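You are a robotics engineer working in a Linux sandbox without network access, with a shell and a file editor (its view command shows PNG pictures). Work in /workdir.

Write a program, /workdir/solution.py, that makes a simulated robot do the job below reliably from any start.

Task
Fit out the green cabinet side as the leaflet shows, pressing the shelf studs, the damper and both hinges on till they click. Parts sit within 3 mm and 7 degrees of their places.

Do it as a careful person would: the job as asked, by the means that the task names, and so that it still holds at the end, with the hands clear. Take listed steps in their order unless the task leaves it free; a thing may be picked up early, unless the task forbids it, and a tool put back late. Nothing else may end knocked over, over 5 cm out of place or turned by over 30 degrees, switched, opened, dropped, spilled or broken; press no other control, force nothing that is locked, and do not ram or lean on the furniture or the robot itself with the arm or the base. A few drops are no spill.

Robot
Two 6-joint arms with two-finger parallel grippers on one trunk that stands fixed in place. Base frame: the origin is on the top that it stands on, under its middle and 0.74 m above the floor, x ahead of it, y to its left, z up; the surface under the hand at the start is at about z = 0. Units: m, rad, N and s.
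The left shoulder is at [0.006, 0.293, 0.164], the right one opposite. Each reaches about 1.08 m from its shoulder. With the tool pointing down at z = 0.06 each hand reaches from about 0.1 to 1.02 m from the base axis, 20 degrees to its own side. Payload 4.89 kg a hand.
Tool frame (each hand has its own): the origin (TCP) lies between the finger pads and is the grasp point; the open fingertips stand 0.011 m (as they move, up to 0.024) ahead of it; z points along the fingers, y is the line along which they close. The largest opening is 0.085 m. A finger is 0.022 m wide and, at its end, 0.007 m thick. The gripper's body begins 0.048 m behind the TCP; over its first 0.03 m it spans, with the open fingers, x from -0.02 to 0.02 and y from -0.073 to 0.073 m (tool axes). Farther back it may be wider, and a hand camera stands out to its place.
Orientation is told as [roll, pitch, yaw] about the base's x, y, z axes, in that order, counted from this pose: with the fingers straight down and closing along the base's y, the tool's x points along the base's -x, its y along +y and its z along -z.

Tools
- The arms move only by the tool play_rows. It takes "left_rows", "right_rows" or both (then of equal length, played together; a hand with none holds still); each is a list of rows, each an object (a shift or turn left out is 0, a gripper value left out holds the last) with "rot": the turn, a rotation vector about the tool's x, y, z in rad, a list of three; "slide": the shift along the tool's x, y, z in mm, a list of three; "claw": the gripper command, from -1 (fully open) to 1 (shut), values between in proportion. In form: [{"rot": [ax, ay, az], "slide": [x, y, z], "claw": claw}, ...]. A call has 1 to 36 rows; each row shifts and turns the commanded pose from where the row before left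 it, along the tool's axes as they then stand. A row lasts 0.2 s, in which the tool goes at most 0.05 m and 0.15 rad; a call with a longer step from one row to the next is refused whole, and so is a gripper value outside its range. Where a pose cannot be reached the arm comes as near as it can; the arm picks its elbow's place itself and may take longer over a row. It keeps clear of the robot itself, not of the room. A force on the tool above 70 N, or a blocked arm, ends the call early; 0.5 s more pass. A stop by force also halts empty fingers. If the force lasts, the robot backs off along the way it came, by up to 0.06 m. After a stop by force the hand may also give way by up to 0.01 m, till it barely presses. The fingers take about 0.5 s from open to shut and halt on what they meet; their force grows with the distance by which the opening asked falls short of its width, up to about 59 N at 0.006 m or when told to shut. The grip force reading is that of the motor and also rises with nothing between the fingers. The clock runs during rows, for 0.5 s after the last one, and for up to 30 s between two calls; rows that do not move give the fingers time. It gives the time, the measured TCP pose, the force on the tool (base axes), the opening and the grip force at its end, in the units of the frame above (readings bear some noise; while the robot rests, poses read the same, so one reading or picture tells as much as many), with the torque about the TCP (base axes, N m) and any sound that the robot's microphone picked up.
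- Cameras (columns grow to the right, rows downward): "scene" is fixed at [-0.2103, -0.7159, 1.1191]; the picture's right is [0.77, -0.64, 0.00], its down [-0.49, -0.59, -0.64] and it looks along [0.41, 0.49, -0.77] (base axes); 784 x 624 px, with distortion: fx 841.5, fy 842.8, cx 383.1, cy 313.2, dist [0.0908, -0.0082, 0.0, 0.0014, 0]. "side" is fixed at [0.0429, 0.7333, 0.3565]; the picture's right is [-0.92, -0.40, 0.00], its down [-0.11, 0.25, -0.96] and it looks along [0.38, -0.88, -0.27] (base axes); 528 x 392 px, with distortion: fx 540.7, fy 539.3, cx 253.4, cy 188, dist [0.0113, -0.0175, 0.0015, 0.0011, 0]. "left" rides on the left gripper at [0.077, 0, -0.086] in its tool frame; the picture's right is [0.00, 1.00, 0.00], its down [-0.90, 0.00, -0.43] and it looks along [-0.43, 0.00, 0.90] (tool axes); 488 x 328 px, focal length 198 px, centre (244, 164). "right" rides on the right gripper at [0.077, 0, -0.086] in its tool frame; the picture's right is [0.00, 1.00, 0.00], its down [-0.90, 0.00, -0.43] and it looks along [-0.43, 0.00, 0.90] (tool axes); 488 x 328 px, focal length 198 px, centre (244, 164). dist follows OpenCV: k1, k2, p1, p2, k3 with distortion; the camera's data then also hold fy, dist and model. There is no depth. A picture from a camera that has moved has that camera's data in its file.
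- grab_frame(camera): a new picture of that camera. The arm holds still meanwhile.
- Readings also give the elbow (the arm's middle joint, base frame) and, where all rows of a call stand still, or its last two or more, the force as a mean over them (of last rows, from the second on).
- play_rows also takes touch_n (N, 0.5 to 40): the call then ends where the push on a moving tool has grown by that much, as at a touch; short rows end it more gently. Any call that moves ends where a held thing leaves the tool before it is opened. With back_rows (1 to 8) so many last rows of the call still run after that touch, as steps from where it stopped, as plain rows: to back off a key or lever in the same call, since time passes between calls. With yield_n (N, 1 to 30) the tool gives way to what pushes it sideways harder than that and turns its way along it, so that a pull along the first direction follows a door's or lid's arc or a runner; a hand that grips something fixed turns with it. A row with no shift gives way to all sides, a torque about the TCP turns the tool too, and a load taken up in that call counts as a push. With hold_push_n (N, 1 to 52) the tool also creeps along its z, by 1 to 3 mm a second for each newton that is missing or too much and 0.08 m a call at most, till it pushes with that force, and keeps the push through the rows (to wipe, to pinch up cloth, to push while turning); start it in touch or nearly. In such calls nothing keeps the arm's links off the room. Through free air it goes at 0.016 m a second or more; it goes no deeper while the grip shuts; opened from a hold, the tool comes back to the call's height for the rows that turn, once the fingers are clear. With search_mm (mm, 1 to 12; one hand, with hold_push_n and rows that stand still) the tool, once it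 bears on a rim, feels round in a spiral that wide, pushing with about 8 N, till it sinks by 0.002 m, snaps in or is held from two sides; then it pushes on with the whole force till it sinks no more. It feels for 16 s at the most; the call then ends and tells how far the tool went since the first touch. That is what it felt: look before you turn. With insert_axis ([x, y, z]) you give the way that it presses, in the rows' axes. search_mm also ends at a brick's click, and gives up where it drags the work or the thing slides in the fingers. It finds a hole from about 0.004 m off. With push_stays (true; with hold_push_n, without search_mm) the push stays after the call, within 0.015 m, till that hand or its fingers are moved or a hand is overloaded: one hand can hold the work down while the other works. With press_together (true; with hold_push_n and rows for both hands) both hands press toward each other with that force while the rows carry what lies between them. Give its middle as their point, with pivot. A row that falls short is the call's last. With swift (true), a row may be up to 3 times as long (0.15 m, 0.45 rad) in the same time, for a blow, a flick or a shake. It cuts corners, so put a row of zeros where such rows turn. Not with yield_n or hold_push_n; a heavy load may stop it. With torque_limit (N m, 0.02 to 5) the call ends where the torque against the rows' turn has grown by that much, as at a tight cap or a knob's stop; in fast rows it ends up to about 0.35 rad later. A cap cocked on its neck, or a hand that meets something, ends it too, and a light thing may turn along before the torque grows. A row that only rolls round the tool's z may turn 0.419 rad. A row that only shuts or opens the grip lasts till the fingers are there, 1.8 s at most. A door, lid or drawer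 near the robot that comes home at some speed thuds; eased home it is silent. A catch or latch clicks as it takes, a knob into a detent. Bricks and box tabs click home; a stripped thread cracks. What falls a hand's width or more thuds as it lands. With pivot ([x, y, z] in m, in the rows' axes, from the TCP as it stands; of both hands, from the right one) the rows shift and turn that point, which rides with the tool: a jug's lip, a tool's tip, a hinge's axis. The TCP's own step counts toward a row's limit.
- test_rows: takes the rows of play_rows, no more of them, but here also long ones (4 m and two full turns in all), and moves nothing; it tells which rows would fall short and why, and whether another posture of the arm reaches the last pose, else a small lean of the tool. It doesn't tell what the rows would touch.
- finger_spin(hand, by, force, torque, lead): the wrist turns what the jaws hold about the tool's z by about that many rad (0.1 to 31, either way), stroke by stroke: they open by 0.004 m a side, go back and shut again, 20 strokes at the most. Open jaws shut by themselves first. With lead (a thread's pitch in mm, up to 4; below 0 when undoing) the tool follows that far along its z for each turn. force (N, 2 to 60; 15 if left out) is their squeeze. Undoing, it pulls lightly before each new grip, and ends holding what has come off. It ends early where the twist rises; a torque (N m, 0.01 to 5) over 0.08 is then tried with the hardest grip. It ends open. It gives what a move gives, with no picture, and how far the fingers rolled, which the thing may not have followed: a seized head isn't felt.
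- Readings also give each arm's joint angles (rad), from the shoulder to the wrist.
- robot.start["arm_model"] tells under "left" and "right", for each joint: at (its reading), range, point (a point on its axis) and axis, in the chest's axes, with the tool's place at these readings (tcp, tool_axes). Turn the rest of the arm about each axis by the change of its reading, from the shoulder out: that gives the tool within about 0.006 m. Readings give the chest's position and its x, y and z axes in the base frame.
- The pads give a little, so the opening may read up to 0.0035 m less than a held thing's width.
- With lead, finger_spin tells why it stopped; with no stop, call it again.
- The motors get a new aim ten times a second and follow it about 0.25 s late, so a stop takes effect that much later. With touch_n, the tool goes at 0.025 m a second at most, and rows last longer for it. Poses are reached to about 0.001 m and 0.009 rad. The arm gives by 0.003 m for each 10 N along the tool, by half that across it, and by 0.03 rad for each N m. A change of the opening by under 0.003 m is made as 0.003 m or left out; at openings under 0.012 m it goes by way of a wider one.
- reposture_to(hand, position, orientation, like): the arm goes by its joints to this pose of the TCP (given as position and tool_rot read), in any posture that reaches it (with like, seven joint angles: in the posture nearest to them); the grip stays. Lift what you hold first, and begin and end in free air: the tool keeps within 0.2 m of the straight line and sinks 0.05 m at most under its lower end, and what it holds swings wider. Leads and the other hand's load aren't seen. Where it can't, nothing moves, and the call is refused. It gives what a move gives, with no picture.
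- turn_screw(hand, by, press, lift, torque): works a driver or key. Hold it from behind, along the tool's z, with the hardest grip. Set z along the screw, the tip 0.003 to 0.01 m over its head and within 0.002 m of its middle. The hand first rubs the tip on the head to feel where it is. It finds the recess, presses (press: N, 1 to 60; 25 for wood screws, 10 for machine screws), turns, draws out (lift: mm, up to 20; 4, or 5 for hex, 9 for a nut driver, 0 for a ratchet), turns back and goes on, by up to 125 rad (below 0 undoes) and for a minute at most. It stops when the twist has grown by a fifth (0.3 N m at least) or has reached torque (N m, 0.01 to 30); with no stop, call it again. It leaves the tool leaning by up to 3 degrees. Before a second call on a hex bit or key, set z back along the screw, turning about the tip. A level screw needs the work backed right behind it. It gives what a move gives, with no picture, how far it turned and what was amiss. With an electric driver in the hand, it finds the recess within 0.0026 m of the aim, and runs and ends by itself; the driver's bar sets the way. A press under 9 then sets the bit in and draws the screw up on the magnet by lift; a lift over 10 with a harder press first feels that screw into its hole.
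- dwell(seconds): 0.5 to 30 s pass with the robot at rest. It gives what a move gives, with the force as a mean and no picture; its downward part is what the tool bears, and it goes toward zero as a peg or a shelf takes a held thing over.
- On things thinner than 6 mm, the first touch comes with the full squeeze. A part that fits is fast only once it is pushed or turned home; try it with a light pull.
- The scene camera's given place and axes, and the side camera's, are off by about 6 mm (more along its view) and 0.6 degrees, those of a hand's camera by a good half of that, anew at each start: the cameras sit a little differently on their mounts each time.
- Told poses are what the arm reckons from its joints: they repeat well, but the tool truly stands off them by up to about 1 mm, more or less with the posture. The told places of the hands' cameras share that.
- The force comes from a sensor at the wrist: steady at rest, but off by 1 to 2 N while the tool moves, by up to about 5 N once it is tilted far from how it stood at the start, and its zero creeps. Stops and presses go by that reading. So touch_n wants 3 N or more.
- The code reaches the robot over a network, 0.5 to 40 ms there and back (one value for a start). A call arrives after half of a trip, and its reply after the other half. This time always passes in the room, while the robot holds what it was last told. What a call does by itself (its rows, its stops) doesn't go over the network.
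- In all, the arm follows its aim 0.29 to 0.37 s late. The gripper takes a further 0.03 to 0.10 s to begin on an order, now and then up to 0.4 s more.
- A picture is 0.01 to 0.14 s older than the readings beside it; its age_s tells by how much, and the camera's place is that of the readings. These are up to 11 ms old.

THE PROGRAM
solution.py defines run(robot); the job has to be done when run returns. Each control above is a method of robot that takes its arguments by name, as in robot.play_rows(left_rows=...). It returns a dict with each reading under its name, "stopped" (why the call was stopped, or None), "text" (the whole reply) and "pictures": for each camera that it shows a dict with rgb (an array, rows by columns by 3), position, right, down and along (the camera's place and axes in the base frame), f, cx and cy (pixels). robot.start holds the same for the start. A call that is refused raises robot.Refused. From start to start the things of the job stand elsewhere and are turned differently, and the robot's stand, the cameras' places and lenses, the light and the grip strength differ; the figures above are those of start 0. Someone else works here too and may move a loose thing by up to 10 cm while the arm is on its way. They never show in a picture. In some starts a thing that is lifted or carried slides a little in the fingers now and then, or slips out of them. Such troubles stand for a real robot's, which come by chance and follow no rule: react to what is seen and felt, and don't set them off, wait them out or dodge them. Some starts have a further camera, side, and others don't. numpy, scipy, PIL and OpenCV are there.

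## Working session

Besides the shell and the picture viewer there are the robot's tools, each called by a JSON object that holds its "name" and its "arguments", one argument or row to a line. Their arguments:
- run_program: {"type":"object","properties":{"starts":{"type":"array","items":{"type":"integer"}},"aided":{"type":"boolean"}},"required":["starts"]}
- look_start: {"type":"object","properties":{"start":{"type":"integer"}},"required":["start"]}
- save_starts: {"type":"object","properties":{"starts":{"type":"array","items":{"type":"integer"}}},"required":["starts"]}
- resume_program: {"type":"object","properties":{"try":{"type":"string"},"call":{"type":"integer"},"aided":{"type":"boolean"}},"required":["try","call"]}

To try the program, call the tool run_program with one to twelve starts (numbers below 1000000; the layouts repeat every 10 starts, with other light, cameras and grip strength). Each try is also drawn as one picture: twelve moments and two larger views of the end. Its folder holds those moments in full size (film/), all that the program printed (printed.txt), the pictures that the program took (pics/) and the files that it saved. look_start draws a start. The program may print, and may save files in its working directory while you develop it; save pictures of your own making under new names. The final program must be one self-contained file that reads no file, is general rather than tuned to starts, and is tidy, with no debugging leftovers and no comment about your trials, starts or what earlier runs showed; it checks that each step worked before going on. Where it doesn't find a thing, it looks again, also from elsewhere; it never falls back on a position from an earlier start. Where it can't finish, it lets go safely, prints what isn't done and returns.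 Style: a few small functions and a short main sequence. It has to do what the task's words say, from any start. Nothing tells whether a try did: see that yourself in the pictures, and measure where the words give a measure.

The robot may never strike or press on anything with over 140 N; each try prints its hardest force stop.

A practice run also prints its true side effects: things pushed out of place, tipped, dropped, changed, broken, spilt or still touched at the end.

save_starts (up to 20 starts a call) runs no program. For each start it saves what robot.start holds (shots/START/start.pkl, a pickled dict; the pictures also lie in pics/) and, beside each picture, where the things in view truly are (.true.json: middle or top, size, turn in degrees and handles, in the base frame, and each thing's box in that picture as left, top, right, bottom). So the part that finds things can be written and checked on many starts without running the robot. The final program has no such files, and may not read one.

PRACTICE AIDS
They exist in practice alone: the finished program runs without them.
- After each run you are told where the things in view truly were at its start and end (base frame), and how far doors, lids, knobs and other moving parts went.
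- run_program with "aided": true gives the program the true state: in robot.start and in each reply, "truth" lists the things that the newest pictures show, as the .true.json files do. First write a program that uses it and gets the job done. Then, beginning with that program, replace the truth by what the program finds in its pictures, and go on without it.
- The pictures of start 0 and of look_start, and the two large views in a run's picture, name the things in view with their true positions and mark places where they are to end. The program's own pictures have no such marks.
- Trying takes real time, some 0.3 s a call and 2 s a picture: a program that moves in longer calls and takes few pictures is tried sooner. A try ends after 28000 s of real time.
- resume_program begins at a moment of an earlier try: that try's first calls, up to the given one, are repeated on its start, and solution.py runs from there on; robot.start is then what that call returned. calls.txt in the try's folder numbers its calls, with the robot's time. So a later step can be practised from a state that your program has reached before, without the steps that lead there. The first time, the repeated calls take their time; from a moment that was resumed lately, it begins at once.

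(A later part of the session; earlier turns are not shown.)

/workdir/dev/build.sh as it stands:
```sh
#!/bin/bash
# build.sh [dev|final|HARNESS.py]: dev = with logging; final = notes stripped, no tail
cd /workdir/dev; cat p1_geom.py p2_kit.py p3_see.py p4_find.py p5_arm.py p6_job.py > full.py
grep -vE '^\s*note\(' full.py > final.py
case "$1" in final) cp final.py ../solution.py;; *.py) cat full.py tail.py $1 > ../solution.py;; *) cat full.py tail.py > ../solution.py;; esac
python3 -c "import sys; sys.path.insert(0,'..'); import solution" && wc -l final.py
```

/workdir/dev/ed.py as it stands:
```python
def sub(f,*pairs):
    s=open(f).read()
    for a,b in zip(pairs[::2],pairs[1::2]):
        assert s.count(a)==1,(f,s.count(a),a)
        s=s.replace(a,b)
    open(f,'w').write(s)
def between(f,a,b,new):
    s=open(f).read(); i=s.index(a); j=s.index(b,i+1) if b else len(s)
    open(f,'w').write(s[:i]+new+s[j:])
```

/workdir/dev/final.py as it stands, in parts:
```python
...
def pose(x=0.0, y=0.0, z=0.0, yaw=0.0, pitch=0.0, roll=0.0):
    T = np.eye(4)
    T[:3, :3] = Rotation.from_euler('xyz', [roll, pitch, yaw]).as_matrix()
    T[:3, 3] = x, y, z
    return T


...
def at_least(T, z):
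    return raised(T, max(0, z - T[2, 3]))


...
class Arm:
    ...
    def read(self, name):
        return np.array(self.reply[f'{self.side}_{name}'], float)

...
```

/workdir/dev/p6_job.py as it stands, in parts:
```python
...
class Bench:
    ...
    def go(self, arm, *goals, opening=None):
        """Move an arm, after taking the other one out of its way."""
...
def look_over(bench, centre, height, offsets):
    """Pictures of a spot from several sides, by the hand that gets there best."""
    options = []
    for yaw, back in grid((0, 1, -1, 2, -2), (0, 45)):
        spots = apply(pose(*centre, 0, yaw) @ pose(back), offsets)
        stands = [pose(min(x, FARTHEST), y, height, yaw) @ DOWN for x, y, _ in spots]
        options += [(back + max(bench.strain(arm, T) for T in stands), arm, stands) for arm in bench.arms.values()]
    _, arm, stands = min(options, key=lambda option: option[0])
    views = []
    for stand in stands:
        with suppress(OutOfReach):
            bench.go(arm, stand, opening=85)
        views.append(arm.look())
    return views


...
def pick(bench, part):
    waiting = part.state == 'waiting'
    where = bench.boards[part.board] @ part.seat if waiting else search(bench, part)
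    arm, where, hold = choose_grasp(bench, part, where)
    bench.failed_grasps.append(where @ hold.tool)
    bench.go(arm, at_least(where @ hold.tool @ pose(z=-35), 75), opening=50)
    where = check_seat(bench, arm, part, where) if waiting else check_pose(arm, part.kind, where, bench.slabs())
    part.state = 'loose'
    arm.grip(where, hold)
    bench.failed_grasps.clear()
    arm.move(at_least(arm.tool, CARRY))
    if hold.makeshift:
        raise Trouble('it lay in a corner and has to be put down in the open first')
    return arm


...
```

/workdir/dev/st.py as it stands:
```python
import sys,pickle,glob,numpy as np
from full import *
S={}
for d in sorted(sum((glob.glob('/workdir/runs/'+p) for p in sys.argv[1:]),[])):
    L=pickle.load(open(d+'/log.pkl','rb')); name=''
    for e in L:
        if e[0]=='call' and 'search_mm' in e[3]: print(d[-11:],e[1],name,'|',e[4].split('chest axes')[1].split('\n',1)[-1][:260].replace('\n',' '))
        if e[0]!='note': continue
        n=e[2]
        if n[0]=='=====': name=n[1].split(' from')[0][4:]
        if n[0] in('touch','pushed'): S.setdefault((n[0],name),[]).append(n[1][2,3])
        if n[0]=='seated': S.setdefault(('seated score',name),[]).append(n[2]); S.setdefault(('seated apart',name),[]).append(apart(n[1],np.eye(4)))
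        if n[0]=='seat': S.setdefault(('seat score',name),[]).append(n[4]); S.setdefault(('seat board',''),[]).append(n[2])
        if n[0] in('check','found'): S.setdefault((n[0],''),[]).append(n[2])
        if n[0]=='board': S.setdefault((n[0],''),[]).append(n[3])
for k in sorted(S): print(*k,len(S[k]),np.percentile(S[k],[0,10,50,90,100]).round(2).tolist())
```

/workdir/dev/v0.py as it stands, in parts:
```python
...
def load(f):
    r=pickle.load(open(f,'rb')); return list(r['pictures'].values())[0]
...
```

```bash
cd /workdir/dev; python3 - <<'E'
from ed import *
sub('p6_job.py',
"""    bench.go(arm, at_least(where @ hold.tool @ pose(z=-35), 75), opening=50)
    where = check_seat""",
"""    with suppress(OutOfReach):
        bench.go(arm, at_least(where @ hold.tool @ pose(z=-35), 75), opening=50)
    where = check_seat""")
E
./build.sh; awk 'length>120 {print FILENAME": "FNR": "length}' final.py; python3 - <<'E'
import ast,collections,re
src=open('/workdir/dev/final.py').read(); t=ast.parse(src)
names=collections.Counter(re.findall(r'[A-Za-z_]\w*',src))
for n in ast.walk(t):
    if isinstance(n,(ast.FunctionDef,ast.ClassDef)):
        if names[n.name]<2: print('unused',n.name)
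        if isinstance(n,ast.FunctionDef):
            if n.end_lineno-n.lineno>22: print('long',n.name,n.end_lineno-n.lineno+1)
            st={x.id for x in ast.walk(n) if isinstance(x,ast.Name) and isinstance(x.ctx,ast.Store)}|{a.arg for a in n.args.args}
            ld={x.id for x in ast.walk(n) if isinstance(x,ast.Name) and isinstance(x.ctx,ast.Load)}
            if st-ld-{'_'}: print('unused local',n.name,st-ld-{'_'})
    if isinstance(n,ast.Name) and isinstance(n.ctx,ast.Store) and names[n.id]<2: print('unused var',n.id)
    if isinstance(n,ast.Attribute) and isinstance(n.ctx,ast.Store) and names[n.attr]<2: print('unused attr',n.attr)
E
```

```text
1129 final.py
long fit 32
long solve_mount 25
long hand_over 25
unused __add__
unused __str__
```

```bash
cd /workdir/dev; python3 st.py '0[12][5-901]_*' 2>&1 | cut -c1-200 | head -50
```

```text
/010_start1 33  | stopped in row 3 (left hand): it sank and bears again, or is held from two sides; the commanded pose is now the measured one
016_start50 202 shelf stud | stopped in row 6 (right hand): it sank and bears again, or is held from two sides; the commanded pose is now the measured one
017_start60 47 dowel | stopped in row 6 (left hand): it sank and bears again, or is held from two sides; the commanded pose is now the measured one
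017_start60 223 shelf stud | stopped in row 6 (left hand): it sank and bears again, or is held from two sides; the commanded pose is now the measured one
017_start61 83 dowel | stopped in row 6 (right hand): it sank and bears again, or is held from two sides; the commanded pose is now the measured one
017_start62 68 dowel | : [[1.0, 0.0, 0.0002], [0.0, 1.0, 0.0], [-0.0002, 0.0, 1.0]]
017_start63 47 dowel | : [[1.0, 0.0, 0.0001], [0.0, 1.0, 0.0], [-0.0001, 0.0, 1.0]]
017_start64 79 dowel | stopped in row 6 (right hand): it sank and bears again, or is held from two sides; the commanded pose is now the measured one
017_start66 144 dowel | stopped in row 6 (right hand): it sank and bears again, or is held from two sides; the commanded pose is now the measured one
017_start66 165 dowel | : [[1.0, 0.0, 0.0001], [0.0, 1.0, 0.0], [-0.0001, 0.0, 1.0]]
/018_start1 51 dowel | stopped in row 6 (left hand): it sank and bears again, or is held from two sides; the commanded pose is now the measured one
019_start63 254 shelf stud | stopped in row 6 (left hand): it sank and bears again, or is held from two sides; the commanded pose is now the measured one
019_start64 247 damper | stopped in row 6 (left hand): it sank and bears again, or is held from two sides; the commanded pose is now the measured one
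020_start83 129 shelf stud | heard: snap stopped in row 6 (right hand): it sank and bears again, or is held from two sides; the commanded pose is now the measured one
020_start83 150 shelf stud | stopped in row 6 (left hand): it sank and bears again, or is held from two sides; the commanded pose is now the measured one
020_start87 52 dowel | stopped in row 6 (left hand): it sank and bears again, or is held from two sides; the commanded pose is now the measured one
020_start87 196 damper | heard: snap stopped in row 6 (left hand): it sank and bears again, or is held from two sides; the commanded pose is now the measured one
020_start88 214 damper | stopped in row 6 (left hand): it sank and bears again, or is held from two sides; the commanded pose is now the measured one
021_start85 217 damper | heard: snap stopped in row 6 (left hand): it sank and bears again, or is held from two sides; the commanded pose is now the measured one
board  124 [0.27, 0.63, 0.74, 0.8, 0.87]
check  190 [0.19, 0.53, 0.7, 0.82, 0.91]
found  190 [0.09, 0.47, 0.7, 0.83, 0.91]
pushed damper 34 [-1.01, 0.24, 0.86, 2.15, 4.86]
pushed dowel 87 [-2.45, -0.79, 1.26, 5.02, 9.15]
pushed hinge 56 [-0.56, 0.55, 1.1, 1.57, 5.3]
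pushed hinge plate 61 [-3.48, -1.15, -0.41, 0.29, 3.47]
pushed shelf stud 70 [-0.64, -0.1, 0.77, 1.47, 2.15]
seat board  313 [0.52, 0.63, 0.73, 0.79, 0.87]
seat score damper 35 [0.61, 0.67, 0.74, 0.81, 0.85]
seat score dowel 88 [0.3, 0.39, 0.59, 0.73, 0.78]
seat score hinge 58 [0.51, 0.55, 0.69, 0.78, 0.8]
seat score hinge plate 62 [0.53, 0.65, 0.75, 0.81, 0.87]
seat score shelf stud 70 [0.5, 0.71, 0.78, 0.84, 0.87]
seated apart damper 33 [0.29, 0.52, 0.76, 1.05, 1.37]
seated apart dowel 84 [0.19, 0.26, 0.56, 1.09, 1.81]
seated apart e 14 [0.56, 0.59, 1.09, 1.5, 1.88]
seated apart e plate 16 [0.37, 0.48, 0.68, 0.87, 0.94]
seated apart er 8 [0.4, 0.49, 0.65, 0.85, 0.91]
seated apart f stud 16 [0.16, 0.22, 0.38, 0.52, 0.65]
seated apart hinge 91 [0.19, 0.35, 0.66, 1.3, 1.87]
seated apart hinge plate 61 [0.15, 0.33, 0.69, 0.95, 1.15]
seated apart l 16 [0.27, 0.44, 0.58, 1.1, 1.54]
seated apart shelf stud 70 [0.22, 0.27, 0.46, 0.68, 0.96]
seated score damper 33 [0.59, 0.68, 0.73, 0.78, 0.82]
seated score dowel 84 [0.45, 0.66, 0.76, 0.83, 0.86]
seated score e 14 [0.67, 0.7, 0.75, 0.77, 0.79]
seated score e plate 16 [0.59, 0.66, 0.73, 0.81, 0.83]
seated score er 8 [0.64, 0.69, 0.76, 0.77, 0.77]
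seated score f stud 16 [0.82, 0.83, 0.87, 0.91, 0.92]
seated score hinge 91 [0.59, 0.64, 0.76, 0.83, 0.9]
```

```bash
cd /workdir/dev; ./build.sh final; grep -nE 'note\(|truth|pickle|open\(' ../solution.py; md5sum ../solution.py
```

```text
1129 final.py
ba916509c7bcdf9e24dcd6014642e225  ../solution.py
```

{"name": "run_program", "arguments": {
  "starts": [100,101,102,103,104,105,106,107,108,109]
}}

```text
start 100: the program ran to its end; ended at 417 s after 273 calls; force stops 0; side effects: none; picture: runs/022_start100/film.png
truly, at the start (base frame, m): hinge plate middle [0.357, 0.182, 0.018], turned -62.0 degrees; beech dowel middle [0.431, 0.203, 0.022], turned -62.0 degrees; hinge plate middle [0.344, -0.398, 0.018], turned -83.0 degrees; beech dowel middle [0.417, -0.373, 0.022], turned -83.0 degrees; cabinet hinge middle [0.345, 0.266, 0.03], turned -62.0 degrees; shelf stud middle [0.411, 0.24, 0.019], turned -62.0 degrees; cabinet hinge middle [0.382, -0.474, 0.03], turned -83.0 degrees; shelf stud middle [0.421, -0.415, 0.019], turned -83.0 degrees; door damper middle [0.466, -0.388, 0.02], turned -83.0 degrees; fittings board middle [0.41, -0.424, 0.018], turned -83.0 degrees; leaflet middle [0.659, -0.049, 0.133], turned -92.0 degrees; fittings board middle [0.369, 0.227, 0.018], turned -62.0 degrees; screw box middle [0.68, -0.64, 0.024], turned -73.0 degrees
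truly, at the end (base frame, m): hinge plate middle [0.288, 0.025, 0.02], turned -90.0 degrees; beech dowel middle [0.407, 0.068, 0.023], turned -60.0 degrees; hinge plate middle [0.288, -0.185, 0.02], turned -90.0 degrees; beech dowel middle [0.407, -0.228, 0.023], turned -60.0 degrees; cabinet hinge middle [0.265, 0.025, 0.026], turned -90.0 degrees; shelf stud middle [0.295, -0.028, 0.021], turned -59.0 degrees; cabinet hinge middle [0.265, -0.185, 0.026], turned -90.0 degrees; shelf stud middle [0.407, -0.028, 0.021], turned -121.0 degrees; door damper middle [0.279, -0.11, 0.022], turned -90.0 degrees; fittings board middle [0.411, -0.425, 0.018], turned -84.0 degrees; screw box middle [0.68, -0.64, 0.024], turned -73.0 degrees
All parts are mounted.

start 101: the program ran to its end; ended at 498 s after 311 calls; force stops 0; side effects: none; picture: runs/022_start101/film.png
truly, at the start (base frame, m): hinge plate middle [0.225, 0.229, 0.018], turned -83.0 degrees; beech dowel middle [0.301, 0.223, 0.022], turned -83.0 degrees; hinge plate middle [0.174, -0.339, 0.018], turned -86.0 degrees; beech dowel middle [0.248, -0.318, 0.022], turned -86.0 degrees; cabinet hinge middle [0.243, 0.312, 0.03], turned -83.0 degrees; shelf stud middle [0.296, 0.264, 0.019], turned -83.0 degrees; cabinet hinge middle [0.209, -0.417, 0.03], turned -86.0 degrees; shelf stud middle [0.251, -0.36, 0.019], turned -86.0 degrees; door damper middle [0.297, -0.335, 0.02], turned -86.0 degrees; leaflet middle [0.628, -0.017, 0.133], turned -84.0 degrees; screw box middle [0.68, -0.64, 0.024], turned -73.0 degrees
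truly, at the end (base frame, m): hinge plate middle [0.288, 0.025, 0.02], turned -90.0 degrees; beech dowel middle [0.407, 0.068, 0.023], turned -90.0 degrees; hinge plate middle [0.288, -0.185, 0.02], turned -90.0 degrees; beech dowel middle [0.407, -0.228, 0.024], turned -58.0 degrees; cabinet hinge middle [0.265, 0.025, 0.026], turned -90.0 degrees; shelf stud middle [0.295, -0.028, 0.021], turned 68.0 degrees; cabinet hinge middle [0.265, -0.185, 0.026], turned -90.0 degrees; shelf stud middle [0.407, -0.028, 0.021], turned -56.0 degrees; door damper middle [0.279, -0.11, 0.022], turned -90.0 degrees; fittings board middle [0.24, -0.369, 0.018], turned -86.0 degrees; screw box middle [0.68, -0.64, 0.024], turned -73.0 degrees
mount the shelf stud from the right board - it slipped out of the fingers
All parts are mounted.

start 102: the program ran to its end; ended at 466 s after 279 calls; force stops 0; side effects: none; picture: runs/022_start102/film.png
truly, at the start (base frame, m): hinge plate middle [0.169, 0.192, 0.018], turned -91.0 degrees; beech dowel middle [0.243, 0.175, 0.022], turned -91.0 degrees; hinge plate middle [0.262, -0.388, 0.018], turned -87.0 degrees; beech dowel middle [0.336, -0.368, 0.022], turned -87.0 degrees; cabinet hinge middle [0.2, 0.272, 0.03], turned -91.0 degrees; shelf stud middle [0.244, 0.217, 0.019], turned -91.0 degrees; cabinet hinge middle [0.294, -0.466, 0.03], turned -87.0 degrees; shelf stud middle [0.338, -0.41, 0.019], turned -87.0 degrees; door damper middle [0.384, -0.386, 0.02], turned -87.0 degrees; leaflet middle [0.631, -0.115, 0.133], turned -80.0 degrees; screw box middle [0.68, -0.64, 0.024], turned -73.0 degrees; fittings board middle [0.326, -0.419, 0.018], turned -87.0 degrees
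truly, at the end (base frame, m): hinge plate middle [0.288, 0.025, 0.02], turned -90.0 degrees; beech dowel middle [0.407, 0.068, 0.023], turned -90.0 degrees; hinge plate middle [0.288, -0.185, 0.02], turned -90.0 degrees; beech dowel middle [0.407, -0.228, 0.024], turned -60.0 degrees; cabinet hinge middle [0.265, 0.025, 0.026], turned -90.0 degrees; shelf stud middle [0.295, -0.028, 0.021], turned -90.0 degrees; cabinet hinge middle [0.265, -0.185, 0.026], turned -90.0 degrees; shelf stud middle [0.407, -0.028, 0.021], turned -120.0 degrees; door damper middle [0.279, -0.11, 0.022], turned -90.0 degrees; fittings board middle [0.326, -0.419, 0.018], turned -87.0 degrees; screw box middle [0.68, -0.64, 0.024], turned -73.0 degrees
All parts are mounted.

start 103: the program ran to its end; ended at 439 s after 278 calls; force stops 0; side effects: none; picture: runs/022_start103/film.png
truly, at the start (base frame, m): hinge plate middle [0.169, 0.199, 0.018], turned -85.0 degrees; beech dowel middle [0.245, 0.189, 0.022], turned -85.0 degrees; hinge plate middle [0.278, -0.332, 0.018], turned -87.0 degrees; beech dowel middle [0.352, -0.312, 0.022], turned -87.0 degrees; cabinet hinge middle [0.191, 0.281, 0.03], turned -85.0 degrees; shelf stud middle [0.242, 0.231, 0.019], turned -85.0 degrees; cabinet hinge middle [0.311, -0.41, 0.03], turned -87.0 degrees; shelf stud middle [0.354, -0.354, 0.019], turned -87.0 degrees; door damper middle [0.4, -0.329, 0.02], turned -87.0 degrees; fittings board middle [0.342, -0.362, 0.018], turned -87.0 degrees; leaflet middle [0.652, -0.17, 0.133], turned -99.0 degrees; screw box middle [0.68, -0.64, 0.024], turned -73.0 degrees
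truly, at the end (base frame, m): hinge plate middle [0.288, 0.025, 0.02], turned -90.0 degrees; beech dowel middle [0.407, 0.068, 0.023], turned -90.0 degrees; hinge plate middle [0.288, -0.185, 0.02], turned -90.0 degrees; beech dowel middle [0.407, -0.228, 0.024], turned -60.0 degrees; cabinet hinge middle [0.265, 0.025, 0.026], turned -90.0 degrees; shelf stud middle [0.295, -0.028, 0.021], turned -90.0 degrees; cabinet hinge middle [0.265, -0.185, 0.026], turned -90.0 degrees; shelf stud middle [0.407, -0.028, 0.021], turned 58.0 degrees; door damper middle [0.279, -0.11, 0.022], turned -90.0 degrees; fittings board middle [0.343, -0.362, 0.018], turned -87.0 degrees; screw box middle [0.68, -0.64, 0.024], turned -73.0 degrees
All parts are mounted.

start 104: the program ran to its end; ended at 484 s after 319 calls; force stops 0; side effects: none; picture: runs/022_start104/film.png
truly, at the start (base frame, m): hinge plate middle [0.36, 0.228, 0.018], turned -61.0 degrees; beech dowel middle [0.433, 0.25, 0.022], turned -61.0 degrees; hinge plate middle [0.267, -0.366, 0.018], turned -74.0 degrees; beech dowel middle [0.334, -0.33, 0.022], turned -74.0 degrees; cabinet hinge middle [0.347, 0.312, 0.03], turned -61.0 degrees; shelf stud middle [0.413, 0.287, 0.019], turned -61.0 degrees; cabinet hinge middle [0.317, -0.435, 0.03], turned -74.0 degrees; shelf stud middle [0.346, -0.37, 0.019], turned -74.0 degrees; door damper middle [0.386, -0.336, 0.02], turned -74.0 degrees; leaflet middle [0.633, -0.016, 0.133], turned -81.0 degrees; fittings board middle [0.337, -0.381, 0.018], turned -74.0 degrees; screw box middle [0.68, -0.64, 0.024], turned -73.0 degrees; fittings board middle [0.372, 0.273, 0.018], turned -61.0 degrees
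truly, at the end (base frame, m): hinge plate middle [0.288, 0.025, 0.02], turned -90.0 degrees; beech dowel middle [0.407, 0.068, 0.024], turned -59.0 degrees; hinge plate middle [0.288, -0.185, 0.02], turned -90.0 degrees; beech dowel middle [0.407, -0.228, 0.024], turned -60.0 degrees; cabinet hinge middle [0.265, 0.025, 0.026], turned -90.0 degrees; shelf stud middle [0.295, -0.028, 0.021], turned -55.0 degrees; cabinet hinge middle [0.265, -0.185, 0.026], turned -90.0 degrees; shelf stud middle [0.407, -0.028, 0.021], turned -120.0 degrees; door damper middle [0.279, -0.11, 0.022], turned -90.0 degrees; fittings board middle [0.337, -0.382, 0.018], turned -74.0 degrees; screw box middle [0.68, -0.64, 0.024], turned -73.0 degrees; fittings board middle [0.372, 0.272, 0.018], turned -61.0 degrees
mount the hinge from the left board - it slipped out of the fingers
mount the hinge from the left board - it slipped out of the fingers
All parts are mounted.

start 105: the program ran to its end; ended at 450 s after 270 calls; force stops 0; side effects: none; picture: runs/022_start105/film.png
truly, at the start (base frame, m): hinge plate middle [0.146, 0.149, 0.018], turned -57.0 degrees; beech dowel middle [0.218, 0.176, 0.022], turned -57.0 degrees; hinge plate middle [0.262, -0.423, 0.018], turned -73.0 degrees; beech dowel middle [0.329, -0.386, 0.022], turned -73.0 degrees; cabinet hinge middle [0.128, 0.232, 0.03], turned -57.0 degrees; shelf stud middle [0.196, 0.212, 0.019], turned -57.0 degrees; cabinet hinge middle [0.313, -0.492, 0.03], turned -73.0 degrees; shelf stud middle [0.341, -0.427, 0.019], turned -73.0 degrees; door damper middle [0.38, -0.392, 0.02], turned -73.0 degrees; leaflet middle [0.644, -0.059, 0.133], turned -86.0 degrees; fittings board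 middle [0.332, -0.438, 0.018], turned -73.0 degrees; screw box middle [0.68, -0.64, 0.024], turned -73.0 degrees
truly, at the end (base frame, m): hinge plate middle [0.288, 0.025, 0.02], turned -90.0 degrees; beech dowel middle [0.407, 0.067, 0.024], turned -58.0 degrees; hinge plate middle [0.288, -0.185, 0.02], turned -90.0 degrees; beech dowel middle [0.408, -0.228, 0.024], turned -60.0 degrees; cabinet hinge middle [0.265, 0.025, 0.026], turned -90.0 degrees; shelf stud middle [0.295, -0.028, 0.021], turned -57.0 degrees; cabinet hinge middle [0.265, -0.185, 0.026], turned -90.0 degrees; shelf stud middle [0.407, -0.028, 0.021], turned 58.0 degrees; door damper middle [0.279, -0.11, 0.022], turned -90.0 degrees; fittings board middle [0.332, -0.439, 0.018], turned -73.0 degrees; screw box middle [0.68, -0.64, 0.024], turned -73.0 degrees
All parts are mounted.

start 106: the program ran to its end; ended at 440 s after 278 calls; force stops 0; side effects: none; picture: runs/022_start106/film.png
truly, at the start (base frame, m): hinge plate middle [0.116, 0.192, 0.018], turned -112.0 degrees; beech dowel middle [0.18, 0.15, 0.022], turned -112.0 degrees; hinge plate middle [0.301, -0.357, 0.018], turned -71.0 degrees; beech dowel middle [0.366, -0.317, 0.022], turned -71.0 degrees; cabinet hinge middle [0.172, 0.256, 0.03], turned -112.0 degrees; shelf stud middle [0.195, 0.189, 0.019], turned -112.0 degrees; cabinet hinge middle [0.355, -0.422, 0.03], turned -71.0 degrees; shelf stud middle [0.38, -0.356, 0.019], turned -71.0 degrees; door damper middle [0.418, -0.32, 0.02], turned -71.0 degrees; leaflet middle [0.639, -0.098, 0.133], turned -97.0 degrees; screw box middle [0.68, -0.64, 0.024], turned -73.0 degrees; fittings board middle [0.371, -0.368, 0.018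], turned -71.0 degrees
truly, at the end (base frame, m): hinge plate middle [0.288, 0.025, 0.02], turned -90.0 degrees; beech dowel middle [0.407, 0.068, 0.024], turned -105.0 degrees; hinge plate middle [0.288, -0.185, 0.02], turned -90.0 degrees; beech dowel middle [0.407, -0.228, 0.024], turned -60.0 degrees; cabinet hinge middle [0.265, 0.025, 0.026], turned -90.0 degrees; shelf stud middle [0.295, -0.028, 0.021], turned -104.0 degrees; cabinet hinge middle [0.265, -0.185, 0.026], turned -90.0 degrees; shelf stud middle [0.407, -0.028, 0.021], turned 60.0 degrees; door damper middle [0.279, -0.11, 0.022], turned -90.0 degrees; fittings board middle [0.371, -0.368, 0.018], turned -71.0 degrees; screw box middle [0.68, -0.64, 0.024], turned -73.0 degrees
All parts are mounted.

start 107: the program ran to its end; ended at 439 s after 268 calls; force stops 0; side effects: none; picture: runs/022_start107/film.png
truly, at the start (base frame, m): hinge plate middle [0.181, 0.226, 0.018], turned -107.0 degrees; beech dowel middle [0.248, 0.189, 0.022], turned -107.0 degrees; hinge plate middle [0.265, -0.356, 0.018], turned -92.0 degrees; beech dowel middle [0.34, -0.342, 0.022], turned -92.0 degrees; cabinet hinge middle [0.232, 0.294, 0.03], turned -107.0 degrees; shelf stud middle [0.26, 0.229, 0.019], turned -107.0 degrees; cabinet hinge middle [0.292, -0.437, 0.03], turned -92.0 degrees; shelf stud middle [0.339, -0.384, 0.019], turned -92.0 degrees; door damper middle [0.387, -0.364, 0.02], turned -92.0 degrees; leaflet middle [0.636, -0.125, 0.133], turned -95.0 degrees; fittings board middle [0.327, -0.392, 0.018], turned -92.0 degrees; screw box middle [0.68, -0.64, 0.024], turned -73.0 degrees
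truly, at the end (base frame, m): hinge plate middle [0.288, 0.025, 0.02], turned -90.0 degrees; beech dowel middle [0.407, 0.067, 0.024], turned -104.0 degrees; hinge plate middle [0.288, -0.185, 0.02], turned -90.0 degrees; beech dowel middle [0.407, -0.228, 0.024], turned -60.0 degrees; cabinet hinge middle [0.265, 0.025, 0.026], turned -90.0 degrees; shelf stud middle [0.295, -0.028, 0.021], turned -105.0 degrees; cabinet hinge middle [0.265, -0.186, 0.026], turned -90.0 degrees; shelf stud middle [0.407, -0.028, 0.021], turned -120.0 degrees; door damper middle [0.278, -0.11, 0.022], turned -90.0 degrees; fittings board middle [0.327, -0.393, 0.018], turned -91.0 degrees; screw box middle [0.68, -0.64, 0.024], turned -73.0 degrees
All parts are mounted.

start 108: the program ran to its end; ended at 435 s after 272 calls; force stops 0; side effects: none; picture: runs/022_start108/film.png
truly, at the start (base frame, m): hinge plate middle [0.211, 0.233, 0.018], turned -90.0 degrees; beech dowel middle [0.286, 0.217, 0.022], turned -90.0 degrees; hinge plate middle [0.309, -0.402, 0.018], turned -86.0 degrees; beech dowel middle [0.383, -0.381, 0.022], turned -86.0 degrees; cabinet hinge middle [0.24, 0.313, 0.03], turned -90.0 degrees; shelf stud middle [0.286, 0.259, 0.019], turned -90.0 degrees; cabinet hinge middle [0.344, -0.48, 0.03], turned -86.0 degrees; shelf stud middle [0.386, -0.423, 0.019], turned -86.0 degrees; door damper middle [0.432, -0.398, 0.02], turned -86.0 degrees; leaflet middle [0.629, -0.068, 0.133], turned -71.0 degrees; fittings board middle [0.374, -0.431, 0.018], turned -86.0 degrees; screw box middle [0.68, -0.64, 0.024], turned -73.0 degrees
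truly, at the end (base frame, m): hinge plate middle [0.288, 0.025, 0.02], turned -90.0 degrees; beech dowel middle [0.407, 0.068, 0.023], turned -90.0 degrees; hinge plate middle [0.288, -0.185, 0.02], turned -90.0 degrees; beech dowel middle [0.407, -0.228, 0.024], turned -60.0 degrees; cabinet hinge middle [0.265, 0.025, 0.026], turned -90.0 degrees; shelf stud middle [0.295, -0.028, 0.021], turned -90.0 degrees; cabinet hinge middle [0.265, -0.185, 0.026], turned -90.0 degrees; shelf stud middle [0.407, -0.028, 0.021], turned 60.0 degrees; door damper middle [0.279, -0.11, 0.022], turned -90.0 degrees; fittings board middle [0.374, -0.431, 0.018], turned -86.0 degrees; screw box middle [0.68, -0.64, 0.024], turned -73.0 degrees
All parts are mounted.

start 109: the program ran to its end; ended at 443 s after 289 calls; force stops 0; side effects: none; picture: runs/022_start109/film.png
truly, at the start (base frame, m): hinge plate middle [0.368, 0.245, 0.018], turned -110.0 degrees; beech dowel middle [0.433, 0.204, 0.022], turned -110.0 degrees; hinge plate middle [0.259, -0.38, 0.018], turned -65.0 degrees; beech dowel middle [0.321, -0.334, 0.022], turned -66.0 degrees; cabinet hinge middle [0.423, 0.31, 0.03], turned -110.0 degrees; shelf stud middle [0.447, 0.244, 0.019], turned -110.0 degrees; cabinet hinge middle [0.319, -0.441, 0.03], turned -65.0 degrees; shelf stud middle [0.338, -0.372, 0.019], turned -66.0 degrees; door damper middle [0.372, -0.333, 0.02], turned -65.0 degrees; leaflet middle [0.643, -0.19, 0.133], turned -93.0 degrees; screw box middle [0.68, -0.64, 0.024], turned -73.0 degrees; fittings board middle [0.41, 0.266, 0.018], turned -110.0 degrees; fittings board middle [0.33, -0.385, 0.018], turned -66.0 degrees
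truly, at the end (base frame, m): hinge plate middle [0.288, 0.025, 0.02], turned -90.0 degrees; beech dowel middle [0.407, 0.068, 0.024], turned -104.0 degrees; hinge plate middle [0.288, -0.185, 0.02], turned -90.0 degrees; beech dowel middle [0.407, -0.228, 0.023], turned -59.0 degrees; cabinet hinge middle [0.265, 0.025, 0.026], turned -90.0 degrees; shelf stud middle [0.295, -0.028, 0.021], turned -104.0 degrees; cabinet hinge middle [0.265, -0.185, 0.026], turned -90.0 degrees; shelf stud middle [0.407, -0.028, 0.021], turned -124.0 degrees; door damper middle [0.278, -0.11, 0.022], turned -90.0 degrees; fittings board middle [0.33, -0.385, 0.018], turned -66.0 degrees; screw box middle [0.68, -0.64, 0.024], turned -73.0 degrees
All parts are mounted.
```

View /workdir/runs/022_start104/film.png

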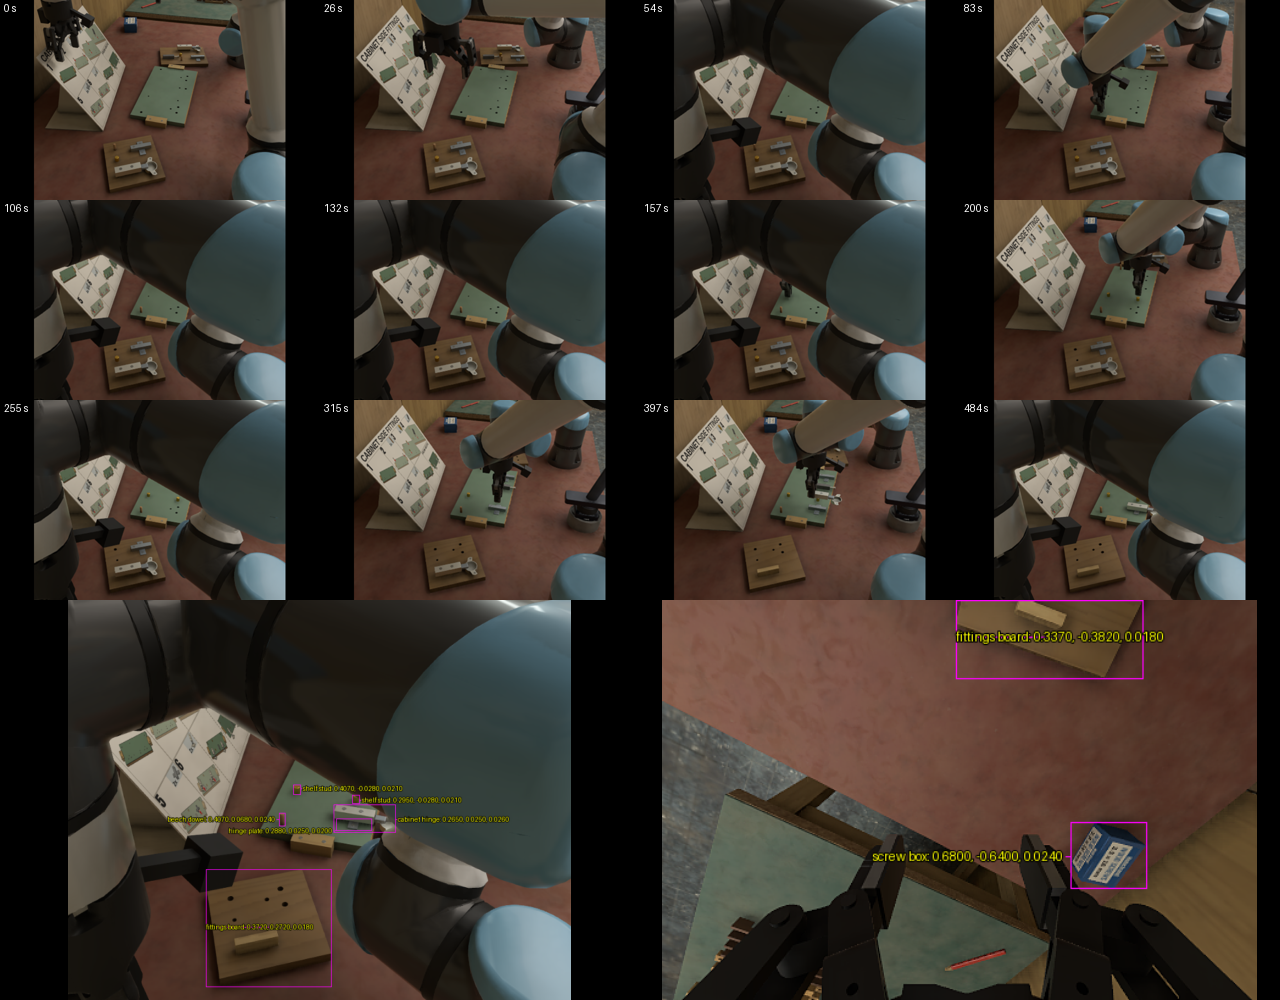

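```bash
cd /workdir; sed -n 60,64p runs/022_start104/calls.txt | cut -c1-260; for d in runs/022_start10*; do echo $d $(grep -c snap $d/calls.txt); done; ls view | head -40; ls runs/022_start104/film
```

```text
60 102.7 s grab_frame
61 103.8 s play_rows
62 105.6 s play_rows
63 107.4 s play_rows
64 108.3 s play_rows
runs/022_start100 0
runs/022_start101 0
runs/022_start102 0
runs/022_start103 0
runs/022_start104 0
runs/022_start105 0
runs/022_start106 0
runs/022_start107 0
runs/022_start108 0
runs/022_start109 0
a.png
b.png
c.png
00_0s.png
01_26s.png
02_54s.png
03_83s.png
04_106s.png
05_132s.png
06_157s.png
07_200s.png
08_255s.png
09_315s.png
10_397s.png
11_484s.png
```

```bash
cd /workdir; ls runs/022_start104/pics | head -12; cat > /tmp/lf.py <<'E'
import json,glob,numpy as np,cv2
from PIL import Image
L={100:(659,-49,-92),101:(628,-17,-84),102:(631,-115,-80),103:(652,-170,-99),104:(633,-16,-81),105:(644,-59,-86),106:(639,-98,-97),107:(636,-125,-95),108:(629,-68,-71),109:(643,-190,-93)}
ims=[]
for s,(x,y,a) in L.items():
    f=f'/workdir/runs/022_start{s}/pics/000_scene'
    try: p=json.load(open(f+'.json'))
    except Exception as e: print(e); continue
    im=np.array(Image.open(f+'.png').convert('RGB'))
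    a=np.radians(a); r=np.array([np.cos(a),np.sin(a),0]); back=np.array([-np.sin(a),np.cos(a),0])
    t=np.radians(35); up=back*np.sin(t)+np.array([0,0,np.cos(t)])
    u,v=np.meshgrid(np.linspace(-200,200,500),np.linspace(170,-170,425))
    P=(np.array([x,y,133])+u[...,None]*r+v[...,None]*up)/1000-np.array(p['position'])
    c=P@np.array([p['right'],p['down'],p['along']]).T
    m=c[...,:2]/c[...,2:]; r2=(m**2).sum(-1,keepdims=True); d=p.get('dist',[0,0])
    m=m*(1+d[0]*r2+d[1]*r2**2)*p['f']+[p['cx'],p['cy']]
    ims.append(Image.fromarray(cv2.remap(im,m.astype(np.float32),None,cv2.INTER_CUBIC)))
o=Image.new('RGB',(1500,1275))
for i,m in enumerate(ims[:9]): o.paste(m,(500*(i%3),425*(i//3)))
o.save('/workdir/view/a.png')
E
python3 /tmp/lf.py
```

```text
000_left.json
000_left.png
000_right.json
000_right.png
000_scene.json
000_scene.png
000_side.json
000_side.png
006_left.json
006_left.png
008_left.json
008_left.png
```

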